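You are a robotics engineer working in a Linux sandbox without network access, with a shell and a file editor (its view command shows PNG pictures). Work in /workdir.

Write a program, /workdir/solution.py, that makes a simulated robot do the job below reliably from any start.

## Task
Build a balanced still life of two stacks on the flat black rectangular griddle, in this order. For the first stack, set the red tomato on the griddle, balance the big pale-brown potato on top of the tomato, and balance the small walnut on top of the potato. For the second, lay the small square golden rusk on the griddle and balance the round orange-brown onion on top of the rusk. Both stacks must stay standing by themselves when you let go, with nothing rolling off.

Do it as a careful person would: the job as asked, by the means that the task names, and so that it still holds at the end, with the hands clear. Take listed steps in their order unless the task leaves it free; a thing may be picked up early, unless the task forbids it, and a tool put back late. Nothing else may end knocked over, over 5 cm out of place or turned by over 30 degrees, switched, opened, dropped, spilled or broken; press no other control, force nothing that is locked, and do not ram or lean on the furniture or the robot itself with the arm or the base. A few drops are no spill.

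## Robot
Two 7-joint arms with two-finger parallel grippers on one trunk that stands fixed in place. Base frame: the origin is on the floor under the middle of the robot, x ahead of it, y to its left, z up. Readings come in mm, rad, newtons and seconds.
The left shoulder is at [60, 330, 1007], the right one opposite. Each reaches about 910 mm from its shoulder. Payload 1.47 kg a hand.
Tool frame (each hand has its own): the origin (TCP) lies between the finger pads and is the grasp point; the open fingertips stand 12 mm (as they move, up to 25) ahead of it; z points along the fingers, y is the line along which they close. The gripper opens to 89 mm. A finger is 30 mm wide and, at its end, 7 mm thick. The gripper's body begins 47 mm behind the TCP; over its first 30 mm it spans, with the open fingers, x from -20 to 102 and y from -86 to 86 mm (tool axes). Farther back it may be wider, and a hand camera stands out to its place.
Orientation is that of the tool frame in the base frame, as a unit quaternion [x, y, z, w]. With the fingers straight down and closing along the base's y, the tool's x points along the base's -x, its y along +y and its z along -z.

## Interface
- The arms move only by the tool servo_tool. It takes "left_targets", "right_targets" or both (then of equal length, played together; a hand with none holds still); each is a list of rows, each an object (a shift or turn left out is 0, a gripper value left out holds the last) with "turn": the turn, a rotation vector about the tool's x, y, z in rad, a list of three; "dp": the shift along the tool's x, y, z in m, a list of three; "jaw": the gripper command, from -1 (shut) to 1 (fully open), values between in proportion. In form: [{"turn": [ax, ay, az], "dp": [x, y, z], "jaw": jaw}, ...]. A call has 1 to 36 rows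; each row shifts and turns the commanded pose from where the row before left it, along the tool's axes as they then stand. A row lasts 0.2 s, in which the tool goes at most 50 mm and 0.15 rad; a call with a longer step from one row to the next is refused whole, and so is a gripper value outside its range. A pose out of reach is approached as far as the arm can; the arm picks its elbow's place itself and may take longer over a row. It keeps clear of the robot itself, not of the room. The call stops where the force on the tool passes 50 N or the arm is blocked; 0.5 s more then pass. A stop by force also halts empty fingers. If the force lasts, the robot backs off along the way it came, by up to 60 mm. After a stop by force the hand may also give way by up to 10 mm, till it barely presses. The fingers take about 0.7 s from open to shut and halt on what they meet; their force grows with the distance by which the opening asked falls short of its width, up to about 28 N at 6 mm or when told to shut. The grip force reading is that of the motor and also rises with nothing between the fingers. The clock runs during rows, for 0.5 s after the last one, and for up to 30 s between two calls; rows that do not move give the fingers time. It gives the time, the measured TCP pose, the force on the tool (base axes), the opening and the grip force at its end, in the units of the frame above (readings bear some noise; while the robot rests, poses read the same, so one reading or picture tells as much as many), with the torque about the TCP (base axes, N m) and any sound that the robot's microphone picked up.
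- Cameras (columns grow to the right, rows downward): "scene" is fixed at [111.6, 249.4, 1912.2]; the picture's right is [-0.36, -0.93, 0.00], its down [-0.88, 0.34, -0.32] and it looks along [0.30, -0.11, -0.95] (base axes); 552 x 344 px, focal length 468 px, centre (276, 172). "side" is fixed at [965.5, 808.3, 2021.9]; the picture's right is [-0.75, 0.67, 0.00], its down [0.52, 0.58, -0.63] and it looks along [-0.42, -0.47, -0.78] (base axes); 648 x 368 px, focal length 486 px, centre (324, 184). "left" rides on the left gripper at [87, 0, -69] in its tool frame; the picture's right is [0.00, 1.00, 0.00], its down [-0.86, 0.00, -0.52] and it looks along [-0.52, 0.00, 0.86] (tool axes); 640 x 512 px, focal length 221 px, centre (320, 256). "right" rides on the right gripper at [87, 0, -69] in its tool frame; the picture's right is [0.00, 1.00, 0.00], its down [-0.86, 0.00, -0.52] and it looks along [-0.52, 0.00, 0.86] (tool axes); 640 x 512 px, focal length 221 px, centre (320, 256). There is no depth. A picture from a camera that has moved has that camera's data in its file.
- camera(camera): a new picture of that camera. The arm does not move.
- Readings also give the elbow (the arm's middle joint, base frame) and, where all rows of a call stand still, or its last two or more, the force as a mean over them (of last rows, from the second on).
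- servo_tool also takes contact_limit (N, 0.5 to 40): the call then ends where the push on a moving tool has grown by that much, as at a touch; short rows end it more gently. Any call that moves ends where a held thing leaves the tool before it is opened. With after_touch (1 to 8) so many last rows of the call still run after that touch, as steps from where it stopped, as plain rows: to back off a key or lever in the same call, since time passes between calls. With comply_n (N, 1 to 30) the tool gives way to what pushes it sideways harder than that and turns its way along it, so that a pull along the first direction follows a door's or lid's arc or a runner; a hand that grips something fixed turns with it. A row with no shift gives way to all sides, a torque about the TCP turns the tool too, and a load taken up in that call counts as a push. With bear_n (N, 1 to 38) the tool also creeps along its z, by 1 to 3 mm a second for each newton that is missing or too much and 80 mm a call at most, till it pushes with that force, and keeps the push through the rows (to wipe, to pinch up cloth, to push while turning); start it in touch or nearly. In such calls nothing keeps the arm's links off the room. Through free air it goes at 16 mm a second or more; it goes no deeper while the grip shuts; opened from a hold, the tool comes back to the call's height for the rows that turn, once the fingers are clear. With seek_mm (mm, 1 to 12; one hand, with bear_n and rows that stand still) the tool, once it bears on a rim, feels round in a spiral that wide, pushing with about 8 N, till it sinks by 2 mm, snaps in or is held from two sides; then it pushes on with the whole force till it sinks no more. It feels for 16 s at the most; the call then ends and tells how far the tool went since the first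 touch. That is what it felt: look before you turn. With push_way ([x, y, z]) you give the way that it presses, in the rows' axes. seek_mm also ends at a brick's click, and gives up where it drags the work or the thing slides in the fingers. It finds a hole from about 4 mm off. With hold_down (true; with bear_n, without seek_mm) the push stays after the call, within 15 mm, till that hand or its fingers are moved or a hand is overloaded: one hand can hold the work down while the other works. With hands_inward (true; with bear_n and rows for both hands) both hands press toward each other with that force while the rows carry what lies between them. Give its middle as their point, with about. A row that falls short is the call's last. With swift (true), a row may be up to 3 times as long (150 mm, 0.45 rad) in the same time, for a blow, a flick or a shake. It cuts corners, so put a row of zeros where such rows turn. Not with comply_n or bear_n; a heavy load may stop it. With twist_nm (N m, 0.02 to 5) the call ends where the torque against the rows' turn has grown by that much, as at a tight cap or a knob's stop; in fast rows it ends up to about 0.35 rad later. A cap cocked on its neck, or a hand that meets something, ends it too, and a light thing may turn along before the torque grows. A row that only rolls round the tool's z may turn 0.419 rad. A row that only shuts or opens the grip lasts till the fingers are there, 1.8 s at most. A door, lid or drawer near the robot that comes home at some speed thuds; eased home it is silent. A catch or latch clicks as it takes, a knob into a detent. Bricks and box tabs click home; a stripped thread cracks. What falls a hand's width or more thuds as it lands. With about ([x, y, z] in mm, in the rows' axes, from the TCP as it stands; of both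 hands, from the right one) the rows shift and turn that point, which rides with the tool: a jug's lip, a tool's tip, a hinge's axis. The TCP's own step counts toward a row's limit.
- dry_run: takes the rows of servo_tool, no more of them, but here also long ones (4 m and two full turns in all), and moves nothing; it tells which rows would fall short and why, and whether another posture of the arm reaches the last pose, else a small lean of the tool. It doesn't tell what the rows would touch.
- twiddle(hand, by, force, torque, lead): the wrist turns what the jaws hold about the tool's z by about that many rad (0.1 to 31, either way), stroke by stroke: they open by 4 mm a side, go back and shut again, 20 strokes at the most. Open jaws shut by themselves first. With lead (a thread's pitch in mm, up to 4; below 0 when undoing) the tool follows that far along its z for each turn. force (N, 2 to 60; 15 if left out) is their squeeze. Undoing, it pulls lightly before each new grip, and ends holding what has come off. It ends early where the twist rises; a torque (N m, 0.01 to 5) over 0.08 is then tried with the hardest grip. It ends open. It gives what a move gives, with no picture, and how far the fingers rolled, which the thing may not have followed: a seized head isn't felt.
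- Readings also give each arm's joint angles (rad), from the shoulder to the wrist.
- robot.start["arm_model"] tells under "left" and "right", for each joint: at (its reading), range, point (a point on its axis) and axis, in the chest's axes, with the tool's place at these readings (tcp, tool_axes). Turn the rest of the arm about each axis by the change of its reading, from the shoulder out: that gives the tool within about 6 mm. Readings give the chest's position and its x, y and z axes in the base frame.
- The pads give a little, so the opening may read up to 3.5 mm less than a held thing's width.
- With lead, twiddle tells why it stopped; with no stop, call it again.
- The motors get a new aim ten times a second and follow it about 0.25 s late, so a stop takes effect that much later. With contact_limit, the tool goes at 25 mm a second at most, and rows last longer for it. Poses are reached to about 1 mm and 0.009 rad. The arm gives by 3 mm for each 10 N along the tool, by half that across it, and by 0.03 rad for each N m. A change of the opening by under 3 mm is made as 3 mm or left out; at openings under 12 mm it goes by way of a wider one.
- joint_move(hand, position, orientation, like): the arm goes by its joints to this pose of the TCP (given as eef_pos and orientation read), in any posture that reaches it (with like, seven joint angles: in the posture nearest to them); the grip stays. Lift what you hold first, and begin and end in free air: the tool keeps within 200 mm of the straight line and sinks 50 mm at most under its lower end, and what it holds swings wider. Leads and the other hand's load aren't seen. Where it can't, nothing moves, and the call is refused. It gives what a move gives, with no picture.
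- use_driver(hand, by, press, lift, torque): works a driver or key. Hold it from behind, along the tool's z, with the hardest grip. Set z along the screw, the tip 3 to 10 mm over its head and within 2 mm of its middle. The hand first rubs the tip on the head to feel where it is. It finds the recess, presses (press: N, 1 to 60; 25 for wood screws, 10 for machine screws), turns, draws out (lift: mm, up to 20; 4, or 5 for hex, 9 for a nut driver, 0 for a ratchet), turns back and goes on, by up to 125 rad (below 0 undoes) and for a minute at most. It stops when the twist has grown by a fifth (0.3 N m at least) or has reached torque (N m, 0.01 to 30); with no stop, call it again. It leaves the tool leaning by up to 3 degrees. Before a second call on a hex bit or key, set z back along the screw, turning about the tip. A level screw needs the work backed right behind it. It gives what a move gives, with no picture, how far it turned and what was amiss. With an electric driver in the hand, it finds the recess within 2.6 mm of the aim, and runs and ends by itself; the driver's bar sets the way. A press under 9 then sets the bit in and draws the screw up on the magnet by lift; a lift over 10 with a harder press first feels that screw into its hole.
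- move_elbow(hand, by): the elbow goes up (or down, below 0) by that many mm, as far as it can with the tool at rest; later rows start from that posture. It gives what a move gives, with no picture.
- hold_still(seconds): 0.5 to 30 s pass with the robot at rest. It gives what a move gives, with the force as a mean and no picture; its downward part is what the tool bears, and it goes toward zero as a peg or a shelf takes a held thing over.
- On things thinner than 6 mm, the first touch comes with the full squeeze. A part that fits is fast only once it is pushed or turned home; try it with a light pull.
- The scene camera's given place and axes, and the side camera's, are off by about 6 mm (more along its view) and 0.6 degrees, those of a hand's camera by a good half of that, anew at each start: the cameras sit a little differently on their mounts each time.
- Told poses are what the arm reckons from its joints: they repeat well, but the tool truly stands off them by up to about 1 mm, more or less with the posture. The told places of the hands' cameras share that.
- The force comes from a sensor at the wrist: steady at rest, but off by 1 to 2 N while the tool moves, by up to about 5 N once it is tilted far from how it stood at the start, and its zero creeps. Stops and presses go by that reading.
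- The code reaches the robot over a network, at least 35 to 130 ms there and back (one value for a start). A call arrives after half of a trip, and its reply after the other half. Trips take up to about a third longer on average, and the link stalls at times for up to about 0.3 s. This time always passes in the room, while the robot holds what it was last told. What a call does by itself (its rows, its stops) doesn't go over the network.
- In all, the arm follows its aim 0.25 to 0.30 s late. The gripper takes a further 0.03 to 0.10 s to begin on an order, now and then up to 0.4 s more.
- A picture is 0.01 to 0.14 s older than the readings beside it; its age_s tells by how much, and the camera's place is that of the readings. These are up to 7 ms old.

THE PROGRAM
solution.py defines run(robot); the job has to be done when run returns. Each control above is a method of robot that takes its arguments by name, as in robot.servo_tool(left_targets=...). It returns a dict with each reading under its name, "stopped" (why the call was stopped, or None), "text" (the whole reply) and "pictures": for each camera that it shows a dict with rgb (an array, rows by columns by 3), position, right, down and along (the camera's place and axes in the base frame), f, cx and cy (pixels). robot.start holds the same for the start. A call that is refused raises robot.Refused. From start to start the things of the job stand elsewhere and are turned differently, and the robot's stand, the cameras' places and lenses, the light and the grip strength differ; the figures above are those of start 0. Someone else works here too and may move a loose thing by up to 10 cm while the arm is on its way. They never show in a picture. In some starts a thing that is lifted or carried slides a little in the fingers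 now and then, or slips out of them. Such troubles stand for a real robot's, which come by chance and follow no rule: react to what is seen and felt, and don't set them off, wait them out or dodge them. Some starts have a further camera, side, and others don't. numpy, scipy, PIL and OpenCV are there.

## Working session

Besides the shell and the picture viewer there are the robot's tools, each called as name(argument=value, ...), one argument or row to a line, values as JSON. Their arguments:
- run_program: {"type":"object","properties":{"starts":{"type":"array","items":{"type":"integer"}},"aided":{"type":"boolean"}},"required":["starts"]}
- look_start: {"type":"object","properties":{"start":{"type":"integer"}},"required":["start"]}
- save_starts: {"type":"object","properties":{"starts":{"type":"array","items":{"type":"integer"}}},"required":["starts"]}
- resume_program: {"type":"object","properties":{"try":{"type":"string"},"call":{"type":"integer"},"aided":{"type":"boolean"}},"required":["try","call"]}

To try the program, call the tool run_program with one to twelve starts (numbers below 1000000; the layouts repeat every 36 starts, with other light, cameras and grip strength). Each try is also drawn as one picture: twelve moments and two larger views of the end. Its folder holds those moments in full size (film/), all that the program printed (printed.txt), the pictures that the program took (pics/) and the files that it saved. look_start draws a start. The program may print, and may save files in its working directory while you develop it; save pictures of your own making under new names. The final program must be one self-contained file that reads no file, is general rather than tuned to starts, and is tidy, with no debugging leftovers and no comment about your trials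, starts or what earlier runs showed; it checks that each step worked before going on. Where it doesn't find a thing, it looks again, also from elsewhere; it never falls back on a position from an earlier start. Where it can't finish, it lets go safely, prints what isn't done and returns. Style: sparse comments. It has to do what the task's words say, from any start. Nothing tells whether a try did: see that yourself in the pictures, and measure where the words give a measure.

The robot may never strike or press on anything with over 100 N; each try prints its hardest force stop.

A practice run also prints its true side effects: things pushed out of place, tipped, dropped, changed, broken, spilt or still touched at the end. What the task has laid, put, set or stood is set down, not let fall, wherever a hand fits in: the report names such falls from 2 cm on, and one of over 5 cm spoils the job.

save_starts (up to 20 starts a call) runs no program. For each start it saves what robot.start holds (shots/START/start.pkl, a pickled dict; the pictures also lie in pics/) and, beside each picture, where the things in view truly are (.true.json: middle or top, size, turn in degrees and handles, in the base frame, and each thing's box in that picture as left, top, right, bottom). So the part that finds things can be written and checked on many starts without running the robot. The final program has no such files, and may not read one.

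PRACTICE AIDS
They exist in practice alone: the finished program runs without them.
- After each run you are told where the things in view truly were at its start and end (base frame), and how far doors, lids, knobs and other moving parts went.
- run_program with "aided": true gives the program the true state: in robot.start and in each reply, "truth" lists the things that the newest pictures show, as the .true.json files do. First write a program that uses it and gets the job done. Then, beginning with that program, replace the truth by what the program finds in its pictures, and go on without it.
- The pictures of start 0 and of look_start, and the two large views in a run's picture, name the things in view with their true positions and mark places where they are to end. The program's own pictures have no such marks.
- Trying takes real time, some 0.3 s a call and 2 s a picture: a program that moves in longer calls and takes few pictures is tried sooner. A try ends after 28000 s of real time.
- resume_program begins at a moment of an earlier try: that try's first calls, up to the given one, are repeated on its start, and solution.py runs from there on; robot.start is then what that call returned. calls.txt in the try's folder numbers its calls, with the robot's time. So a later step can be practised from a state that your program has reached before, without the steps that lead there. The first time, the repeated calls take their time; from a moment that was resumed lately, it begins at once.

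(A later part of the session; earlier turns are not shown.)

```bash
cd /workdir/dev; cat drv.py; cat build.sh; cat t_all.py; ls ../runs | tail -20; grep -n -i -E "onion|setback" ../runs/021_start65/log.txt | head -60
```

```text
# ======== practice driver (logging only, plus optional injected drops)
import pickle, time, traceback
np.set_printoptions(precision=1, suppress=True, linewidth=200)
_NAMES=dict(tomato='tomato',potato='potato',walnut='walnut',rusk='hard rusk',onion='onion')
_TR={}; _PICS=[]; _J=[None]; _LOG=open('log.txt','w'); _T0=time.time()
def _tilt(F): return np.degrees(np.arccos(np.clip(F.rot[2,2],-1,1)))
def _log(*a):
    j=_J[0]; print('%4.0f %4.0f'%(time.time()-_T0, j.arm.reply['clock'] if j and j.arm else 0),*a,file=_LOG,flush=True)
def _look(self):
    r=self.robot.camera(camera=self.side); p=dict(r['pictures'][self.side])
    for t in r.get('truth') or []: _TR[t['name']]=t
    p.update(J=self.reading('joint angles'),held=_J[0].load and _J[0].load.thing.name,pos=self.tool.pos,R=self.tool.rot,gap=self.gap,truth=r.get('truth'),side=self.side,tag=traceback.extract_stack()[-2].name,lens=self.lens_error.copy(),clock=self.reply['clock'])
    v=View(p,self); v.n=len(_PICS); p.pop('rgb'); _PICS.append(p); return v
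Arm.look=_look
def _err(thing,F):
    t=_TR.get(_NAMES[thing.name])
    if not t: return 'at %s yaw %d tilt %d'%(F.pos,np.degrees(F.yaw),_tilt(F))
    return 'at %s err %s dyaw %d tilt %d/%d'%(F.pos.round(),F.pos-t['centre'],np.degrees(wrap(F.yaw-np.radians(t['yaw']))),_tilt(F),t['tilt'])
def _wrap(cls,name,after):
    f=getattr(cls,name)
    def g(self,*a,**k):
        try: r=f(self,*a,**k)
        except Exception as e:
            if not hasattr(e,'told'): _log(name,'SETBACK',e if isinstance(e,Setback) else 'BUG '+traceback.format_exc()); e.told=1
            raise
        m=after(self,r,*a,**k)
        if m: _log(name,m)
        return r
    setattr(cls,name,g)
def _trk(j,t):
    k=j.room.tracks.get(t); return '%s none'%t.name if k is None else '%s %s n%d e%.2f'%(t.name,_err(t,k.frame),len(k.outlines),k.error)
def _sv(j,r):
    pickle.dump(dict(tall=j.room.tall,truth=dict(_TR),griddle=j.room.griddle and (j.room.griddle.pos,j.room.griddle.rot)),open('room.pkl','wb'))
    g=_TR.get('iron griddle'); G=j.room.griddle
    return 'griddle %s\n   '%(G and (G.pos-(g['centre'] if g else 0),round(np.degrees(G.yaw),1)),)+'\n   '.join(_trk(j,t) for t in j.things)
_wrap(Job,'first_look',lambda j,r:'%s floor %.1f %s'%(j.arm.side,j.room.floor,j.stretch.ravel()))
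_wrap(Job,'settle_levels',lambda j,r:'floor %.1f lens %s'%(j.room.floor,j.arm.lens_error*[1,1,1,1e3,1e3,1e3,10]))
_wrap(Job,'survey',_sv)
def _st(j,r,t,F):
    k=j.room.tracks.get(t); _PICS[-1]['study']=r and (t.name,k.frame.pos,k.frame.rot)
    return '#%d %s %s%s%s %s'%(len(_PICS)-1,r,_trk(j,t),' lean %d'%np.degrees(t.lean(k.frame)) if r else '',' LOST '+','.join(o.name for o in j.lost) if j.lost else '',_rel(t) if j.stands(t) else '')
_wrap(Job,'study',_st)
_wrap(Job,'presence',lambda j,r,t,v:r<0 and '#%d %s %s'%(v.n,r,_trk(j,t)))
_wrap(Job,'moved',lambda j,r,t,v:'#%d %s %s'%(v.n,r,_trk(j,t)))
_re=Arm.raise_elbow
def _e(a):
    e,t,c=a.reading('elbow'),a.tool,a.reply['clock']; _re(a)
    if a.reply['clock']!=c: _log('elbow',e.round(),a.reading('elbow')-e,'tool',a.tool.pos-t.pos,'%.3f %.1fs'%(t.apart(a.tool)[1],a.reply['clock']-c),a.reply['stopped'])
Arm.raise_elbow=_e
_wrap(Job,'weigh_up',lambda j,r,v:'#%d%s%s %s e%.2f sh %s grip %s F%.1f gap %.1f'%(v.n,' SLID'*bool(r),' UNSURE'*(not j.load.sure),_err(j.load.thing,v.tool@j.load.grip),j.load.track.error,' '.join('%.2f'%o.share for o in j.load.track.outlines),j.load.grip.pos,j.arm.reading('gripper_force'),j.arm.gap))
_wrap(Job,'touch_down',lambda j,r,g,o:'%s off %s F %s'%(r,j.arm.tool.pos-g.pos,(np.array(_FS),_FS.clear())[0]))
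_wrap(Job,'refind_griddle',lambda j,r:'%s'%j.room.griddle.pos)
for _n in ('travel','fetch','deliver','locate','pick','take_stock'): _wrap(Job,_n,lambda j,r,*a:None)
def _rel(t):
    a,b=_TR.get(_NAMES[t.name]),t.base and _TR.get(_NAMES[t.base.name])
    if not (a and b): return ''
    return 'REL %s yaw %d tilt %d/%d'%(yawed(-np.radians(b['yaw']))@(np.array(a['centre'])-b['centre']),np.degrees(wrap(np.radians(a['yaw']-b['yaw']))),a['tilt'],b['tilt'])
_release=Job.release
def _r(j): _log('release',j.load.thing.name,_rel(j.load.thing) if j.load.final else 'ASIDE'); _release(j)
Job.release=_r
def _gr(p,r,t,flat,b,rough=False,margin=2.5):
    F=p.room.tracks[t].frame
    return '%s%s '%(t.name,' ROUGH'*rough+' TIGHT'*(margin<0))+('NONE' if not r else 'spin %d tilt %d roll %d spare %d hold %s turn %d of %d flat %s'%(np.degrees(p.arm.split(Frame(F.pos,r.rot))[1]),np.degrees(np.arcsin(r.rot[2,0])),np.degrees(np.arcsin(r.rot[2,1])),r.spare,r.hold,np.degrees(np.linalg.norm(swing(-F.rot[2],r.underside))),np.degrees(t.lean(F)),flat[0]))
_wrap(Planner,'grasp',_gr)
_wrap(Planner,'lift',lambda p,r,l:np.linalg.norm((r.pos-p.arm.aim.pos)[:2])>1 and str(r.pos-p.arm.aim.pos))
_wrap(Planner,'route',lambda p,r,g,gap,load:load and len(r)>1 and 'from %d via %s -> %s'%(p.arm.aim.pos[2],[int(f.pos[2]) for f in r[:-1]],g.pos.round()))
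_wrap(Arm,'move',lambda a,r,g,*x,**k:(not r) and 'FAIL %s lean %s spin %.1f off %s J %s | %s'%(g.pos.round(),a.split(g)[0],a.split(g)[1],a.tool.pos-g.pos,a.reading('joint angles'),a.reply['stopped']))
_FS=[]
_sink=Arm.sink
def _s(self,by): f=_sink(self,by); _FS.append(f); return f
Arm.sink=_s
_wrap(Arm,'set_gap',lambda a,r,g,*x:'%.1f -> %.1f F %.1f'%(g,a.gap,a.reading('gripper_force')))
_init=Job.__init__
def _i(self,robot): _init(self,robot); _J[0]=self
Job.__init__=_i
_run=run
def run(robot):
    try: _run(robot)
    finally: import resource; _log('end MB',resource.getrusage(0).ru_maxrss//1024); pickle.dump(_PICS,open('pics.pkl','wb'))
cd /workdir/dev; cat src/*.py > prog.py; cat prog.py $* > ../solution.py
from t_plan import *
best={}
for d in sorted(glob.glob('/workdir/runs/01[3-9]_start*/room.pkl')+glob.glob('/workdir/runs/02*_start*/room.pkl')):
    d=d.split('/')[3]; best[int(d.split('start')[1])]=d
part=int(sys.argv[1])
for s in sorted(best)[part::2]:
    if s<36: dry(best[s],s)
019_start27
019_start28
019_start4
019_start8
020_start31
020_start32
020_start33
020_start34
020_start35
020_start42
020_start57
020_start58
021_start180
021_start44
021_start47
021_start55
021_start65
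021_start69
021_start71
021_start94
9:   onion at [ 896. -276.  920.] err [ 0.8  0.6 -0.2] dyaw 0 tilt 9/11 n13 e0.76
71: 639  343 study #74 True onion at [ 896. -276.  919.] err [ 1.4  0.8 -0.7] dyaw 0 tilt 10/11 n3 e0.92 lean 0 
72: 639  343 grasp onion spin -29 tilt 51 roll 0 spare 16 hold (0, 0) turn 0 of 0 flat [ 632.4 -241.1  918.5]
74: 646  347 moved #75 False onion at [ 896. -276.  919.] err [ 1.4  0.5 -0.6] dyaw 0 tilt 10/11 n4 e0.90
75: 650  349 moved #76 False onion at [ 896. -277.  919.] err [ 1.5  0.4 -0.6] dyaw 0 tilt 10/11 n5 e0.90
76: 654  351 moved #77 False onion at [ 897. -277.  919.] err [ 1.5  0.3 -0.5] dyaw 0 tilt 10/11 n6 e0.93
86: 692  373 release onion REL [ 1.  1. 42.] yaw 149 tilt 12/0
92: 714  390 travel SETBACK the arm did not get there (out of reach)
97: 721  394 travel SETBACK the arm did not get there (out of reach)
102: 727  398 travel SETBACK the arm did not get there (out of reach)
106: 732  401 travel SETBACK the arm did not get there (out of reach)
116:   onion at [ 632. -242.  947.] err [ 0.9  0.6 -1. ] dyaw 4 tilt 12/11 n14 e0.89
117: 919  510 refind_griddle SETBACK the griddle is not to be seen
118: 959  540 refind_griddle SETBACK the griddle is not to be seen
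119:1002  570 refind_griddle SETBACK the griddle is not to be seen
120:1050  602 refind_griddle SETBACK the griddle is not to be seen
121:1097  631 refind_griddle SETBACK the griddle is not to be seen
122:1157  662 refind_griddle SETBACK the griddle is not to be seen
123:1209  691 refind_griddle SETBACK the griddle is not to be seen
124:1261  721 refind_griddle SETBACK the griddle is not to be seen
125:1313  752 refind_griddle SETBACK the griddle is not to be seen
127:1366  785 refind_griddle SETBACK the griddle is not to be seen
128:1415  815 refind_griddle SETBACK the griddle is not to be seen
130:1463  845 refind_griddle SETBACK the griddle is not to be seen
132:1512  878 refind_griddle SETBACK the griddle is not to be seen
133:1556  910 refind_griddle SETBACK the griddle is not to be seen
135:1600  940 refind_griddle SETBACK the griddle is not to be seen
137:1648  971 refind_griddle SETBACK the griddle is not to be seen
138:1703 1000 refind_griddle SETBACK the griddle is not to be seen
140:1763 1032 refind_griddle SETBACK the griddle is not to be seen
141:1817 1062 refind_griddle SETBACK the griddle is not to be seen
143:1875 1093 refind_griddle SETBACK the griddle is not to be seen
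145:1932 1124 refind_griddle SETBACK the griddle is not to be seen
146:1988 1154 refind_griddle SETBACK the griddle is not to be seen
148:2045 1185 refind_griddle SETBACK the griddle is not to be seen
150:2103 1216 refind_griddle SETBACK the griddle is not to be seen
151:2159 1245 refind_griddle SETBACK the griddle is not to be seen
153:2216 1276 refind_griddle SETBACK the griddle is not to be seen
154:2271 1306 refind_griddle SETBACK the griddle is not to be seen
156:2329 1337 refind_griddle SETBACK the griddle is not to be seen
158:2383 1368 refind_griddle SETBACK the griddle is not to be seen
160:2438 1399 refind_griddle SETBACK the griddle is not to be seen
162:2495 1430 refind_griddle SETBACK the griddle is not to be seen
163:2547 1458 refind_griddle SETBACK the griddle is not to be seen
165:2603 1489 refind_griddle SETBACK the griddle is not to be seen
166:2657 1518 refind_griddle SETBACK the griddle is not to be seen
168:2714 1549 refind_griddle SETBACK the griddle is not to be seen
169:2770 1579 refind_griddle SETBACK the griddle is not to be seen
171:2828 1610 refind_griddle SETBACK the griddle is not to be seen
173:2883 1640 refind_griddle SETBACK the griddle is not to be seen
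175:2941 1671 refind_griddle SETBACK the griddle is not to be seen
177:2993 1701 refind_griddle SETBACK the griddle is not to be seen
178:3049 1731 refind_griddle SETBACK the griddle is not to be seen
180:3111 1764 refind_griddle SETBACK the griddle is not to be seen
181:3169 1795 refind_griddle SETBACK the griddle is not to be seen
183:3223 1825 refind_griddle SETBACK the griddle is not to be seen
184:3271 1854 refind_griddle SETBACK the griddle is not to be seen
186:3323 1884 refind_griddle SETBACK the griddle is not to be seen
188:3376 1915 refind_griddle SETBACK the griddle is not to be seen
190:3433 1945 refind_griddle SETBACK the griddle is not to be seen
```

```bash
cd /workdir/dev; cat src/g_room.py; cat t_j6.py
```

```text
# ---------------------------------------------------------------- the counter and what stands on it

def depth_points(view, others, floor):
    """Points that this view and its neighbours agree on, by a sweep of level planes."""
    def pinhole(camera):
        return np.c_[camera.f * np.eye(3, 2), np.r_[camera.centre, 1]] @ camera.frame.rot.T

    def mean(image):
        return cv2.blur(image, (7, 7))

    own, seen = cv2.split(view.shades()[::2, ::2])
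    own_mean = mean(own)
    own_spread = mean(own * own) - own_mean ** 2
    eye, to_ray = view.camera.frame.pos, np.linalg.inv(pinhole(view.camera)) @ np.diag([2, 2, 1])
    drops = 1 / np.linspace(1 / (eye[2] - floor + 900), 1 / (eye[2] - floor - 230), 90)
    scores = np.zeros((len(drops), *own.shape), np.float32)
    neighbours = [(pinhole(other.camera), other.camera.frame.pos, other.shades()) for other in others]
    for score, drop in zip(scores, drops):
        count = np.zeros_like(own)
        for to_pixel, other_eye, shades in neighbours:
            warp = to_pixel @ (drop * np.eye(3) - np.outer(eye - other_eye, UP)) @ to_ray
            shade, shown = cv2.split(cv2.warpPerspective(
                shades, warp, own.shape[::-1], flags=cv2.INTER_LINEAR | cv2.WARP_INVERSE_MAP))
            shade_mean, shown = mean(shade), mean(shown) > 0.999
            spread = own_spread + mean(shade * shade) - shade_mean ** 2
            likeness = 2 * (mean(shade * own) - shade_mean * own_mean) / (spread + 2e-4)
            score += shown * np.maximum(likeness / (1 + 4 * (shade_mean - own_mean) ** 2), 0) ** 2
            count += shown
        score /= np.maximum(count, 2.5)
    best, top = scores.argmax(0), scores.max(0)
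    scores[abs(np.arange(len(drops))[:, None, None] - best) <= 4] = 0
    rows, columns = np.nonzero((top > 0.5) & (scores.max(0) < 0.8 * top) & (mean(seen) > 0.999))
    rays = view.camera.rays(2 * np.c_[columns, rows])
    steep = rays[:, 2] < -0.35
    return eye + rays[steep] * (drops[best[rows, columns]][steep] / -rays[steep, 2])[:, None]


def tall_points(views, floor, ignored, cell=7.0):
    """Columns for everything that stands higher than the griddle, where two views bear it out."""
    corner, count = np.mean([view.eye[:2] for view in views], axis=0) - 100 * cell, 200
    heights = np.zeros((len(views), count, count))
    for height, view in zip(heights, views):
        others = sorted(views, key=lambda other: np.linalg.norm(other.eye - view.eye))
        points = depth_points(view, others[1:5], floor)
        cells = ((points[:, :2] - corner) // cell).astype(int)
        inside = ((cells >= 0) & (cells < count)).all(1)
        np.maximum.at(height, tuple(cells[inside].T), points[inside, 2] - floor)
    height = np.sort(heights, axis=0)[-2]
    tops = np.dstack([corner + (np.indices(height.shape).transpose(1, 2, 0) + 0.5) * cell, floor + height])
    tall = height > 42
    tall[tall] = ~ignored(tops[tall])
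    labels, _ = ndimage.label(tall, np.ones((3, 3)))
    tall &= np.bincount(labels.ravel())[labels] > 5

    # Plain surfaces give no depth, so gaps between tall points count as nearly as tall.
    radius = np.hypot(*np.mgrid[-18:19, -18:19]) * cell
    gaps = ndimage.binary_closing(tall, radius[10:-10, 10:-10] < 58) & ~tall
    tops[gaps, 2] = floor + ndimage.grey_dilation(height * tall, structure=-0.45 * radius)[gaps]
    solid = tall | gaps
    walls = solid & ~ndimage.binary_erosion(solid, iterations=4)
    columns = (tops[walls][::2, None] - np.arange(18, 240, 18)[:, None] * UP).reshape(-1, 3)
    return np.vstack([tops[solid], columns[columns[:, 2] > floor + 10]])


def ridge_map(views, plane):
    """Per point of a level grid, how much brighter it is than its neighbours, and how many views show it."""
    ridges, count = np.zeros((2, *plane.shape[:2]), np.float32)
    for view in views:
        pixels = view.camera.project(plane).astype(np.float32)
        shade, shown = cv2.split(cv2.remap(view.shades(), pixels, None, cv2.INTER_LINEAR))
        shown = cv2.erode(shown, np.ones((5, 5))) > 0.999
        ridge = -cv2.Laplacian(cv2.GaussianBlur(shade, (0, 0), 0.7), cv2.CV_32F, ksize=3)
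        ridges += shown * ridge / (abs(ridge) + 0.1)
        count += shown
    return ridges / (count + 0.5), count


def find_griddle(views, floor, middle, cell=2.0, span=460):
    """Fits the rim, a thin bright line on all four sides; gives the griddle's frame, or None."""
    steps = (np.arange(span) - span / 2) * cell
    x, y = np.meshgrid(middle[0] + steps, middle[1] + steps)
    ridges, _ = ridge_map(views, np.dstack([x, y, np.full_like(x, floor + GRIDDLE[2])]))
    half = np.round((GRIDDLE[:2] / 2 - 2) / cell).astype(int)
    best, found = 0.3, None
    for angle in np.radians(np.arange(0, 180, 0.5)):
        rot = yawed(angle)[:2, :2]
        warp = np.c_[rot, (np.eye(2) - rot) @ [span / 2, span / 2]]
        own = cv2.warpAffine(ridges, warp, (span, span), flags=cv2.INTER_LINEAR | cv2.WARP_INVERSE_MAP)
        ends = cv2.dilate(cv2.blur(own, (1, 2 * half[1] - 7)), np.ones((1, 3)))
        sides = cv2.dilate(cv2.blur(own, (2 * half[0] - 7, 1)), np.ones((3, 1)))
        score = np.prod([np.maximum(np.roll(edge, sign * by, axis), 0) for sign in (1, -1)
                         for edge, by, axis in ((ends, half[0], 1), (sides, half[1], 0))], axis=0)
        score = cv2.blur(score, (3, 3))
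        if score.max() ** 0.25 > best:
            row, column = np.unravel_index(score.argmax(), score.shape)
            best = score.max() ** 0.25
            found = Frame(np.r_[middle[:2] + rot @ steps[[column, row]], floor], yawed(angle))
    return found


def rim_shows(view, griddle):
    """Whether the rim lies where it is expected, as far as this view shows it."""
    if view.eye[2] < griddle.pos[2] + 100:
        return True
    x, y = np.meshgrid(np.arange(-220.0, 221, 2), np.arange(-110.0, 111, 2))
    ridges, count = ridge_map([view], griddle.to_outer(np.dstack([x, y, np.full_like(x, GRIDDLE[2])])))
    for quarter in range(4):
        strip, shown = (np.rot90(image, quarter)[4:9, 10:-10] for image in (ridges, count))
        shown = shown.all(0)
        if shown.sum() > 45 and strip[:, shown].mean(1).max() < 0.1:
            return False
    return True


@dataclass
class Load:
    thing: Thing
    grip: Frame            # the thing's frame in the tool's
    underside: np.ndarray
    gap: float
    track: Track = None
    final: bool = True     # bound for its place in the stack
    remote: bool = False   # to be laid out of the way
    sure: bool = True      # the grip is known well
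    landing: bool = False
    rounds: int = 0


class Room:
    """What is known of the counter, and how close the arm comes to it."""

    def __init__(self, arm, floor):
        self.arm, self.floor = arm, floor
        self.griddle, self.tall, self.tracks = None, np.zeros((0, 3)), {}

    def food_or_robot(self, points):
        shoulder = self.arm.shoulder
        known = np.hypot(points[:, 0] - shoulder[0], abs(points[:, 1]) - abs(shoulder[1])) < 130
        for thing, track in self.tracks.items():
            known |= thing.distance(track.frame.to_inner(points)) < 24
        return known

    def on_griddle(self, place, margin=0.0):
        return bool(self.griddle) and (abs(self.griddle.to_inner(place)[:2]) < GRIDDLE[:2] / 2 - margin).all()

    def ground(self, place):
        return self.floor + GRIDDLE_FLOOR * self.on_griddle(place)

    def obstacles(self, *but):
        points = [self.tall] + [track.skin for thing, track in self.tracks.items() if thing not in but]
        if self.griddle:
            corners = np.array([[1, 1, 2], [-1, 1, 2], [-1, -1, 2], [1, -1, 2]]) * GRIDDLE / 2
            rim = np.vstack([np.linspace(a, b, 70) for a, b in zip(corners, np.roll(corners, 1, axis=0))])
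            points += [self.griddle.to_outer(rim * size) for size in ([1, 1, 1], [1, 1, 0.5], [0.98, 0.96, 0.9])]
        return np.vstack(points)

    def hidden(self, thing, place, eye):
        """Whether something stands in the line of sight to the thing."""
        around, back = self.obstacles(thing) - place, unit(eye - place)
        in_line = np.linalg.norm(np.cross(around, back), axis=1) < thing.width / 2
        return (in_line & (around @ back > 0) & (around[:, 2] > 0)).any()

    def clearance(self, tool, gap, points, load=None):
        """Least distance from the hand and the arm to the points; a load's counts double."""
        boxes = hand_boxes(gap)
        local = tool.to_inner(points)
        local = local[(abs(local - [30, 0, -115]) < [120, 130, 215]).all(1)]
        outside = np.maximum(boxes[:, 0] - local[:, None], local[:, None] - boxes[:, 1])
        distances = [np.linalg.norm(np.maximum(outside, 0), axis=2) + np.minimum(outside.max(2), 0)]
        distances.append(tool.to_outer(box_corners(boxes[6:]))[..., 2] - self.floor - GRIDDLE_FLOOR)
        if load:
            near = local[np.linalg.norm(local - load.grip.pos, axis=1) < 70]
            distances.append(2 * load.thing.distance(load.grip.to_inner(near)))
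        wrist = self.arm.wrist(tool)
        joints = [self.arm.shoulder, self.arm.elbow(wrist), wrist, tool.moved(z=-247).pos]
        high = points[points[:, 2] > self.floor + 90]
        for a, b in zip(joints, joints[1:]):
            share = np.clip((high - a) @ (b - a) / ((b - a) @ (b - a)), 0, 1)
            distances.append(np.linalg.norm(high - a - share[:, None] * (b - a), axis=1) - 65)
        return min(d.min(initial=40.0) for d in distances)


import pickle,glob,numpy as np
np.set_printoptions(precision=2,suppress=True,linewidth=200)
R=[]
for d in sorted(glob.glob('/workdir/runs/01[6-9]*/pics.pkl')+glob.glob('/workdir/runs/02*/pics.pkl')):
    P=pickle.load(open(d,'rb'))
    if not P or 'J' not in P[0]: continue
    J=np.array([p['J'] for p in P]); k=J[:,5].argmin(); R.append((J[k,5],d[14:26],k,P[k]['tag'],P[k]['held'],J[k],J[:,3].min(),abs(J[:,4]).max()))
for r in sorted(R,key=lambda r:r[0])[:30]: print(*r[1:6],'minJ4 %.2f maxJ5 %.2f'%r[6:])
```

```bash
cd /workdir/dev; sed -n 68,116p ../runs/021_start65/log.txt | cut -c1-260; cat t_plan.py
```

```text
 595  316 touch_down True off [-0.4 -0.5  1.6] F [0.8 0.7 1.1 1.1 0.9 2.7]
 595  316 release rusk 
 622  333 study #71 True rusk at [ 632. -241.  906.] err [ 0.4 -0.1  0.5] dyaw 179 tilt 0/0 n3 e0.82 lean 0 
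 639  343 study #74 True onion at [ 896. -276.  919.] err [ 1.4  0.8 -0.7] dyaw 0 tilt 10/11 n3 e0.92 lean 0 
 639  343 grasp onion spin -29 tilt 51 roll 0 spare 16 hold (0, 0) turn 0 of 0 flat [ 632.4 -241.1  918.5]
 645  347 elbow [ 272. -194. 1166.] [  7.  -46.1  21. ] tool [-0.1 -0.5  0.5] 0.002 1.4s None
 646  347 moved #75 False onion at [ 896. -276.  919.] err [ 1.4  0.5 -0.6] dyaw 0 tilt 10/11 n4 e0.90
 650  349 moved #76 False onion at [ 896. -277.  919.] err [ 1.5  0.4 -0.6] dyaw 0 tilt 10/11 n5 e0.90
 654  351 moved #77 False onion at [ 897. -277.  919.] err [ 1.5  0.3 -0.5] dyaw 0 tilt 10/11 n6 e0.93
 659  354 set_gap 57.9 -> 67.2 F 27.4
 663  356 weigh_up #78 at [ 896. -278.  949.] err [ 1.5 -0.  -0.7] dyaw 0 tilt 10/11 e0.97 sh 0.61 grip [6.9 0.9 4. ] F27.6 gap 67.2
 672  361 elbow [ 100. -225. 1283.] [-15.1 -52.9  16.1] tool [-0.6  0.4  0.7] 0.000 1.2s None
 673  361 weigh_up #79 at [ 578. -251.  983.] err [ 1.5 -0.1 -0. ] dyaw 0 tilt 11/11 e1.22 sh 0.61 0.42 grip [6.9 1.1 4.1] F27.5 gap 67.2
 673  361 moved #79 False rusk at [ 632. -241.  907.] err [ 0.5 -0.1  0.6] dyaw 179 tilt 0/0 n4 e0.94
 673  361 route from 980 via [962] -> [ 625. -242.  952.]
 679  364 weigh_up #80 at [ 632. -242.  955.] err [ 1.7 -0.  -0.5] dyaw 0 tilt 10/12 e1.04 sh 0.61 0.59 grip [7.  1.2 4. ] F27.2 gap 67.2
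 692  373 touch_down True off [-0.4 -0.2 -0.5] F [0.5 0.5 0.4 0.5 0.4 2.5]
 692  373 weigh_up #81 at [ 632. -242.  948.] err [1.1 0.1 0. ] dyaw 0 tilt 10/12 e1.00 sh 0.61 0.59 grip [7.  1.2 3.8] F27.1 gap 67.2
 692  373 release onion REL [ 1.  1. 42.] yaw 149 tilt 12/0
 706  384 elbow [ 211. -174. 1211.] [ -1.9 -68.2  37.6] tool [-0.2  0.3  0.5] 0.003 1.5s None
 709  386 move FAIL [ 631. -224. 1026.] lean [-0.4 -0.   0. ] spin 1.5 off [-15.6  -6.8 -10.7] J [ 0.5  1.  -0.8  0.4 -2.7 -1.6  1.9] | None
 711  388 move FAIL [ 631. -224. 1026.] lean [-0.4 -0.   0. ] spin 1.5 off [-16.   -7.4  -9.6] J [ 0.4  1.  -0.8  0.4 -2.7 -1.6  1.9] | None
 713  389 move FAIL [ 598. -213. 1082.] lean [-0.3 -0.2  0. ] spin 1.1 off [ 10.2 -14.  -47.6] J [ 0.5  1.  -0.9  0.5 -2.7 -1.6  1.9] | None
 714  390 move FAIL [ 608. -227. 1190.] lean [-0.3 -0.3  0. ] spin 1.1 off [  -1.3   -0.1 -148.9] J [ 0.5  1.  -0.9  0.4 -2.6 -1.6  1.9] | None
 714  390 travel SETBACK the arm did not get there (out of reach)
 716  391 move FAIL [ 512.  -95. 1075.] lean [-0.4  0.   0. ] spin 1.0 off [  87.4 -124.   -32.2] J [ 0.5  1.  -1.   0.4 -2.6 -1.6  1.9] | None
 718  392 move FAIL [ 512.  -95. 1075.] lean [-0.4  0.   0. ] spin 1.0 off [  79.7 -116.1  -30.9] J [ 0.5  1.  -1.   0.5 -2.6 -1.7  1.9] | None
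 719  393 move FAIL [ 576. -192. 1110.] lean [-0.3 -0.2  0. ] spin 1.1 off [ 10.5 -16.  -55.9] J [ 0.5  1.  -1.   0.5 -2.6 -1.7  1.9] | None
 721  394 move FAIL [ 586. -208. 1190.] lean [-0.3 -0.2  0. ] spin 1.1 off [  -0.4   -0.5 -132.3] J [ 0.6  1.  -1.   0.5 -2.7 -1.7  1.9] | None
 721  394 travel SETBACK the arm did not get there (out of reach)
 722  395 move FAIL [ 568. -207. 1015.] lean [-0.4  0.2  0. ] spin 0.9 off [16.  -0.8 40.4] J [ 0.6  1.  -0.9  0.5 -2.7 -1.7  1.9] | None
 724  396 move FAIL [ 568. -207. 1015.] lean [-0.4  0.2  0. ] spin 0.9 off [14.5 -1.7 37.8] J [ 0.6  1.  -0.9  0.5 -2.7 -1.7  1.9] | None
 725  397 move FAIL [ 568. -189. 1118.] lean [-0.3 -0.2  0. ] spin 1.0 off [ 13.4 -18.6 -62. ] J [ 0.5  1.  -0.9  0.5 -2.8 -1.7  1.9] | None
 727  398 move FAIL [ 581. -208. 1190.] lean [-0.3 -0.2  0. ] spin 1.1 off [  -1.3   -0.7 -131.3] J [ 0.5  0.9 -0.9  0.5 -2.8 -1.7  1.9] | None
 727  398 travel SETBACK the arm did not get there (out of reach)
 729  399 move FAIL [ 374.  -13. 1241.] lean [0. 0. 0.] spin 0.0 off [ 188.  -181.2 -168.4] J [ 0.5  0.8 -0.5  0.6 -3.1 -1.6  2.1] | None
 731  400 move FAIL [ 374.  -13. 1241.] lean [0. 0. 0.] spin 0.0 off [ 179.3 -174.4 -161.3] J [ 0.6  0.8 -0.5  0.6 -3.1 -1.6  2.1] | None
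 732  401 move FAIL [ 553. -187. 1190.] lean [-0.3 -0.2  0. ] spin 1.0 off [  -0.8   -0.7 -107.9] J [ 0.6  0.8 -0.5  0.6 -3.  -1.7  2.1] | None
 732  401 travel SETBACK the arm did not get there (out of reach)
 734  403 move FAIL [ 553. -188. 1227.] lean [-0.2 -0.2  0. ] spin 1.0 off [  -1.    -0.3 -142.4] J [ 0.6  0.8 -0.5  0.6 -3.  -1.7  2.1] | None
 747  410 first_look right floor 889.2 [ 404.1   17.6  889.2  844.7 -234.3  889.2]
 797  438 settle_levels floor 925.8 lens [ 2.  -0.5 -2.8  3.8 -0.7  0.7  1.9]
 867  478 settle_levels floor 926.2 lens [ 2.2  0.1 -3.3  3.2  0.5  1.9  1.5]
 868  478 survey griddle None
   tomato none
   potato at [ 512. -107.  962.] err [0.4 0.2 1. ] dyaw 1 tilt 6/8 n13 e1.73
   walnut none
   rusk none
   onion at [ 632. -242.  947.] err [ 0.9  0.6 -1. ] dyaw 4 tilt 12/11 n14 e0.89
from rl import *
import sys,time
class RB: pass
def world(d,s,side=None):
    R=pickle.load(open(f'/workdir/runs/{d}/room.pkl','rb')); st,tr,_=load(s); rb=RB(); rb.start=st
    T=make_things(); P=np.array([tr[NAMES[t.name]]['centre'] for t in T])
    arm=min((Arm(rb,k) for k in('left','right')),key=lambda a:np.linalg.norm(P-a.shoulder,axis=1).max())
    room=Room(arm,890.); room.tall=R['tall']; room.griddle=Frame(*R['griddle'])
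    for t in T: q=tr[NAMES[t.name]]; room.tracks[t]=Track(t,Frame(np.array(q['centre']),yawed(np.radians(q['yaw']))),LOOSE)
    return T,room,Planner(room)
def do(room,plan,t,flat,base,rough=False):
    arm=room.arm; F=room.tracks[t].frame; t0=time.time(); g=plan.grasp(t,flat,base,rough)
    if not g: return None
    tool,w,_=g.on(t,F,room.ground(F.pos)); cl=room.clearance(tool,w+g.spare,room.obstacles(t)); del room.tracks[t]
    L=Load(t,tool.inverse()@F,g.underside,w); c,yaw=plan.best_yaw(L,flat,base,tool); G=resting_frame(L,*flat,yaw); t2=G@L.grip.inverse()
    arm.aim=tool.shifted(30*UP)
    try: arm.aim=tool; arm.aim=plan.lift(L); z=str((arm.aim.pos-tool.pos).round()[:2]).replace('[0. 0.]','')+'/'.join('%d'%(f.pos[2]-tool.pos[2]) for f in plan.route(staging(t2),w,L))
    except Setback: z=-1
    room.tracks[t]=Track(t,G,LOOSE)
    return '%s%s d%.1f w%d%s sp%d>%d t%d cl%d c%.1f z%s'%(t.name[0],'R'*rough,fingertip(w)-tool.to_inner(F.to_outer(t.mass_centre))[2],w,'!'*(g.spare<16),np.degrees(arm.split(tool)[1]),np.degrees(arm.split(t2)[1]),np.degrees(np.arcsin(g.rot[2,0])),cl,c,z)+(' lean %d>%d %s'%(np.degrees(t.lean(F)),np.degrees(t.lean(G)),g.hold) if rough else '')+(' %.0fs'%(time.time()-t0) if time.time()-t0>3 else '')
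def dry(d,s):
    T,room,plan=world(d,s); out=[]
    for t in T:
        for _ in range(3):
            r=do(room,plan,t,t.base.top(room.tracks[t.base].frame) if t.base else plan.free_spot(t),t.base)
            if r: break
            r=do(room,plan,t,plan.free_spot(t),None,True)
            if r and not t.base: break
            out.append(r or (t is T[3] and do(room,plan,T[4],plan.free_spot(T[4],True),None,True)) or 'NO ROOM'); r='FAIL'
        out.append(r)
    print(s,' | '.join(out),flush=True)
if __name__=='__main__':
    for s in map(int,sys.argv[2:]): dry(f'{sys.argv[1]}_start{s}',s)
```

```bash
cd /workdir/dev; cp -r src src_021; (python t_all.py 0 > /tmp/before0.txt 2>&1 &) ; python t_all.py 1 > /tmp/before1.txt 2>&1; sleep 20; sort -n /tmp/before0.txt /tmp/before1.txt | cut -c1-330
```

```text
0 t d9.3 w44 sp-70>4 t0 cl18 c0.2 z40/40/39 | p d13.4 w58 sp-44>-86 t0 cl13 c1.4 z83 | w d5.7 w36 sp-82>-35 t-17 cl16 c0.6 z129 | r d3.2 w35 sp17>-27 t34 cl20 c1.2 z40/40/39 | o d12.5 w63 sp5>13 t14 cl20 c0.4 z40/40/63
1 t d9.3 w44 sp-52>10 t0 cl34 c0.2 z40/40/38 | p d13.4 w58 sp-44>99 t0 cl28 c2.0 z40/40/82 | w d5.7 w34 sp-103>-34 t-17 cl19 c0.7 z128 | r d4.3 w35 sp32>12 t25 cl9 c0.8 z40/40/38 | o d12.5 w62 sp1>-41 t42 cl10 c1.4 z62
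2 t d9.3 w49 sp26>78 t0 cl12 c0.6 z40/40/38 | p d13.4 w58 sp83>87 t0 cl28 c1.5 z40/40/82 | w d5.7 w36 sp-104>-27 t-17 cl14 c0.7 z[-0. -9.]128 | r d5.0 w45 sp13>18 t14 cl11 c0.4 z40/40/38 | o d12.5 w62 sp18>4 t34 cl19 c1.0 z40/62
3 t d9.3 w44 sp-69>0 t0 cl35 c0.3 z40/40/39 | p d13.4 w58 sp54>88 t0 cl40 c1.6 z83 | w d5.7 w36 sp-76>-25 t-17 cl30 c0.6 z70/70/129 | r d8.0 w35 sp-137>-14 t0 cl23 c0.3 z55/55/39 | o d12.2 w62 sp15>72 t51 cl19 c1.8 z63
4 t d9.3 w48 sp-66>58 t0 cl22 c0.6 z55/55/38 | p d13.4 w58 sp44>-82 t0 cl40 c1.6 z40/82 | w d5.7 w34 sp-116>-15 t-17 cl20 c0.7 z128 | r d5.0 w45 sp27>26 t14 cl9 c0.5 z40/40/38 | o d12.5 w65 sp36>22 t34 cl20 c1.0 z40/62
5 t d9.3 w44 sp-29>13 t0 cl31 c0.2 z40/40/39 | p d13.4 w58 sp-40>102 t0 cl27 c2.0 z83 | w d5.7 w36 sp-79>-27 t-17 cl17 c0.6 z70/70/129 | r d8.0 w45 sp-120>-15 t0 cl6 c0.3 z40/40/39 | o d12.5 w62 sp-15>5 t25 cl16 c0.7 z63
6 t d9.3 w44 sp-104>3 t14 cl32 c0.7 z40/40/39 | p d13.4 w58 sp-10>92 t0 cl31 c1.8 z40/40/82 | w d4.1 w36 sp83>54 t51 cl21 c1.6 z129 | r d4.3 w35 sp19>7 t25 cl22 c0.8 z40/40/39 | o d12.5 w64 sp30>23 t25 cl12 c0.8 z40/63
7 t d9.3 w44 sp-16>0 t0 cl37 c0.1 z40/40/39 | p d13.4 w58 sp54>-90 t0 cl40 c1.7 z55/83 | w d5.7 w36 sp-76>-8 t-17 cl29 c0.6 z129 | r d8.0 w45 sp-72>-14 t0 cl24 c0.1 z55/55/39 | o d12.5 w64 sp16>21 t34 cl9 c1.0 z40/63
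8 t d9.3 w48 sp16>56 t0 cl20 c0.3 z40/40/39 | p d13.4 w58 sp-1>95 t0 cl27 c1.8 z40/40/82 | w d4.1 w36 sp89>42 t51 cl18 c1.5 z40/40/129 | rR d5.3 w47! sp-42>-35 t25 cl3 c0.8 z40/40/39 lean 0>0 (8.0, 3.0) | o d12.5 w64 sp3>15 t14 cl22 c0.4 z40/63
9 t d9.3 w44 sp-51>13 t0 cl34 c0.2 z40/40/41 | p d13.4 w58 sp53>-77 t0 cl40 c1.6 z40/84 | w d5.7 w36 sp-79>-10 t-17 cl23 c0.6 z130 | r d4.3 w35 sp16>14 t25 cl14 c0.7 z40/40/41 | o d12.2 w63 sp33>70 t51 cl16 c1.7 z40/65
10 t d9.3 w44 sp47>2 t0 cl28 c0.1 z40/40/39 | p d13.4 w58 sp-37>91 t0 cl40 c1.8 z83 | w d5.7 w36 sp-85>-6 t-17 cl13 c0.6 z[-0. -9.]129 | r d8.0 w35 sp17>17 t0 cl17 c0.1 z55/55/39 | o d12.5 w65 sp20>18 t34 cl17 c1.0 z63
11 t d9.3 w44 sp133>16 t14 cl31 c0.7 z40/40 | p d13.4 w58 sp12>105 t0 cl33 c1.9 z84 | w d5.0 w36 sp86>31 t25 cl4 c0.9 z[  2. -14.]55/55/130 | r d5.0 w35 sp-10>5 t14 cl14 c0.4 z55/55/40 | o d12.5 w63 sp-15>6 t34 cl12 c0.9 z40/64
12 t d9.3 w44 sp-51>12 t0 cl31 c0.2 z40/40/38 | p d13.4 w58 sp-59>-78 t0 cl27 c1.3 z82 | w d5.7 w34 sp-100>-33 t-17 cl21 c0.7 z55/55/128 | r d8.0 w45 sp-94>-15 t0 cl19 c0.2 z55/55/38 | o d12.5 w63 sp54>20 t34 cl18 c1.1 z40/62
13 t d9.3 w44 sp134>6 t14 cl35 c0.7 z40/41 | p d13.4 w58 sp-64>-84 t0 cl18 c1.4 z40/84 | w d5.0 w36 sp87>27 t34 cl19 c1.1 z131 | r d8.0 w45 sp-100>-20 t0 cl34 c0.2 z55/55/41 | o d12.2 w65 sp25>66 t51 cl15 c1.7 z40/65
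14 t d9.3 w45 sp72>-13 t0 cl14 c0.2 z40/40/39 | p d13.4 w58 sp42>95 t0 cl40 c1.7 z40/40/82 | w d9.0 w34 sp-112>-23 t0 cl15 c0.3 z40/40/129 | r d5.0 w35 sp-128>-65 t-17 cl26 c0.8 z55/55/39 | o d12.5 w64 sp5>15 t34 cl7 c0.9 z63
15 t d9.3 w44 sp-76>13 t0 cl22 c0.2 z40/40/39 | p d13.4 w58 sp42>-77 t0 cl19 c1.7 z40/40/82 | w d5.0 w34 sp-33>-11 t25 cl11 c0.7 z129 | r d2.1 w35 sp18>8 t42 cl19 c1.2 z55/55/39 | o d12.5 w62 sp-27>-10 t42 cl14 c1.2 z40/63
16 t d9.3 w45 sp-12>-14 t0 cl14 c0.1 z40/40/38 | p d13.4 w58 sp39>104 t0 cl40 c1.8 z40/40/82 | w d5.0 w36 sp86>30 t25 cl7 c0.9 z[  2. -14.]55/55/128 | r d8.0 w45 sp-105>-24 t0 cl15 c0.2 z55/55/38 | o d12.5 w65 sp2>1 t34 cl10 c0.9 z40/62
17 t d9.3 w44 sp-10>7 t0 cl22 c0.1 z40/40/39 | p d13.4 w58 sp47>-83 t0 cl40 c1.6 z40/82 | w d5.7 w36 sp-80>-6 t-17 cl15 c0.6 z129 | r d8.0 w35 sp-99>-19 t0 cl40 c0.2 z55/55/39 | o d12.5 w64 sp-6>1 t25 cl16 c0.7 z40/63
18 t d9.3 w44 sp7>13 t0 cl31 c0.0 z40/40/40 | p d13.4 w58 sp-48>-77 t0 cl23 c1.3 z84 | w d5.0 w36 sp87>18 t25 cl8 c1.0 z[ -1. -14.]55/55/130 | r d5.0 w35 sp35>15 t14 cl22 c0.5 z55/55/40 | o d12.5 w63 sp1>10 t25 cl22 c0.7 z64
19 t d9.3 w44 sp-93>7 t14 cl33 c0.7 z40/40/39 | p d13.4 w58 sp52>96 t0 cl40 c1.7 z82 | w d4.1 w36 sp90>59 t51 cl18 c1.8 z128 | r d8.0 w35 sp-107>-19 t0 cl18 c0.2 z55/55/39 | o d12.5 w62 sp9>16 t25 cl20 c0.7 z40/63
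20 t d9.3 w46 sp24>-36 t0 cl17 c0.3 z40/40/38 | p d13.4 w58 sp-82>-77 t0 cl40 c1.3 z82 | w d5.0 w34 sp-33>-11 t34 cl15 c0.9 z128 | r d4.3 w45 sp29>24 t25 cl17 c0.7 z40/40/38 | o d12.5 w63 sp-34>0 t42 cl15 c1.2 z40/62
21 t d9.3 w48 sp-59>57 t0 cl29 c0.6 z40/40/37 | p d13.4 w58 sp-46>-83 t0 cl15 c1.4 z40/80 | w d4.1 w36 sp89>59 t51 cl17 c1.8 z55/55/126 | r d5.0 w35 sp-135>-20 t-17 cl24 c0.7 z40/40/37 | o d12.5 w64 sp19>15 t14 cl20 c0.4 z40/40/61
22 t d9.3 w45 sp-63>-22 t0 cl21 c0.1 z40/40/39 | p d13.4 w58 sp39>-83 t0 cl40 c1.6 z83 | w d5.0 w36 sp85>23 t34 cl6 c1.1 z[  3. -20.]55/55/129 | r d8.0 w35 sp-2>11 t0 cl25 c0.0 z55/55/39 | o d12.2 w62 sp-3>-47 t51 cl10 c1.7 z63
23 t d9.3 w44 sp-18>7 t-17 cl24 c0.6 z40/40 | p d13.4 w58 sp-4>-82 t0 cl23 c1.5 z84 | w d5.0 w36 sp89>28 t25 cl9 c0.9 z[ -1. -14.]55/55/130 | r d8.0 w35 sp-98>-19 t0 cl31 c0.2 z55/55/40 | o d12.5 w62 sp21>26 t25 cl16 c0.7 z40/64
24 t d9.3 w44 sp-29>13 t0 cl34 c0.2 z40/40/39 | p d13.4 w58 sp10>-77 t0 cl30 c1.4 z83 | w d5.7 w36 sp-79>-27 t-17 cl26 c0.6 z70/70/129 | r d8.0 w35 sp-106>-15 t0 cl24 c0.2 z55/55/39 | o d12.5 w62 sp23>20 t25 cl20 c0.7 z40/63
25 t d9.3 w48 sp12>50 t0 cl14 c0.3 z40/40/40 | p d13.4 w58 sp54>-91 t0 cl40 c1.7 z55/84 | w d5.7 w36 sp-77>-9 t-17 cl28 c0.6 z130 | r d5.0 w35 sp0>15 t14 cl16 c0.4 z40/40 | o d12.5 w62 sp75>21 t34 cl23 c1.1 z40/64
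26 t d9.3 w44 sp-36>3 t0 cl34 c0.1 z40/40/40 | p d13.4 w58 sp-85>-87 t0 cl28 c1.4 z83 | w d5.7 w36 sp-102>-36 t-17 cl18 c0.7 z129 | r d5.0 w35 sp41>22 t14 cl30 c0.5 z55/55/40 | o d12.5 w62 sp1>8 t25 cl19 c0.7 z40/64
27 t d9.3 w49 sp11>75 t0 cl15 c0.5 z40/40/38 | p d13.4 w58 sp7>94 t0 cl37 c1.8 z40/40/82 | w d5.7 w36 sp-92>-18 t-17 cl20 c0.6 z128 | r d5.0 w35 sp-136>-66 t-17 cl23 c0.9 z40/40/38 | o d12.5 w65 sp9>-40 t42 cl21 c1.4 z40/62
28 t d9.3 w44 sp133>7 t14 cl23 c0.7 z40/40/39 | p d13.4 w58 sp40>-83 t0 cl39 c1.6 z83 | w d5.0 w36 sp88>12 t25 cl8 c1.0 z40/40/129 | r d4.3 w45 sp-7>-4 t25 cl14 c0.7 z40/40/39 | o d12.5 w63 sp6>16 t25 cl12 c0.7 z40/63
29 t d9.3 w44 sp21>11 t0 cl26 c0.1 z55/55/38 | p d13.4 w58! sp16>-79 t0 cl4 c1.6 z81 | w d5.0 w34 sp-32>-13 t25 cl17 c0.7 z128 | r d4.3 w35 sp-5>-8 t25 cl13 c0.7 z40/40/38 | o d12.2 w65 sp-33>-2 t51 cl12 c1.4 z62
30 t d9.3 w48 sp17>49 t0 cl21 c0.3 z40/40/39 | p d13.4 w58 sp54>88 t0 cl40 c1.6 z83 | w d5.7 w36 sp-77>-25 t-17 cl26 c0.6 z129 | r d5.0 w35 sp14>15 t14 cl10 c0.4 z40/40/39 | o d12.5 w65 sp15>26 t25 cl19 c0.7 z40/63
31 t d9.3 w44 sp-40>10 t0 cl28 c0.2 z40/40/40 | p d13.4 w58 sp-57>99 t0 cl25 c2.0 z83 | w d5.7 w36 sp-85>-29 t-17 cl16 c0.6 z129 | r d8.0 w45 sp-123>-17 t0 cl17 c0.2 z55/55/40 | o d12.5 w64 sp5>18 t14 cl21 c0.4 z40/64
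32 t d9.3 w49 sp66>88 t0 cl10 c0.6 z40/40/38 | p d13.4 w58 sp53>-92 t0 cl40 c1.8 z55/82 | w d5.7 w36 sp-69>-15 t-17 cl24 c0.5 z128 | r d8.0 w35 sp-86>-15 t0 cl14 c0.2 z40/40/38 | o d12.5 w62 sp44>20 t34 cl18 c1.0 z40/62
33 t d9.3 w44 sp-46>7 t0 cl27 c0.2 z40/40/39 | p d9.0 w66 sp92>-115 t51 cl5 c3.1 z70/84 | w d4.1 w36 sp89>42 t51 cl17 c1.5 z40/40/129 | r d8.0 w35 sp-112>-20 t0 cl18 c0.2 z55/55/39 | o d12.5 w64 sp-5>10 t25 cl16 c0.7 z40/63
34 t d9.3 w48 sp-88>55 t0 cl28 c0.6 z40/40/39 | p d13.4 w58 sp-23>94 t0 cl13 c1.8 z40/40/83 | w d5.7 w36 sp-92>-34 t-17 cl22 c0.7 z129 | r d8.0 w35 sp-104>-20 t0 cl33 c0.2 z55/55/39 | o d12.5 w65 sp50>20 t25 cl17 c0.8 z40/63
35 t d9.3 w48 sp0>51 t0 cl21 c0.3 z40/40/38 | p d13.4 w58 sp-82>-89 t0 cl40 c1.5 z81 | w d5.0 w34 sp-33>-8 t25 cl15 c0.7 z127 | r d4.3 w43 sp63>22 t25 cl14 c0.8 z40/40/38 | o d12.5 w63 sp-24>8 t42 cl17 c1.2 z40/62
```

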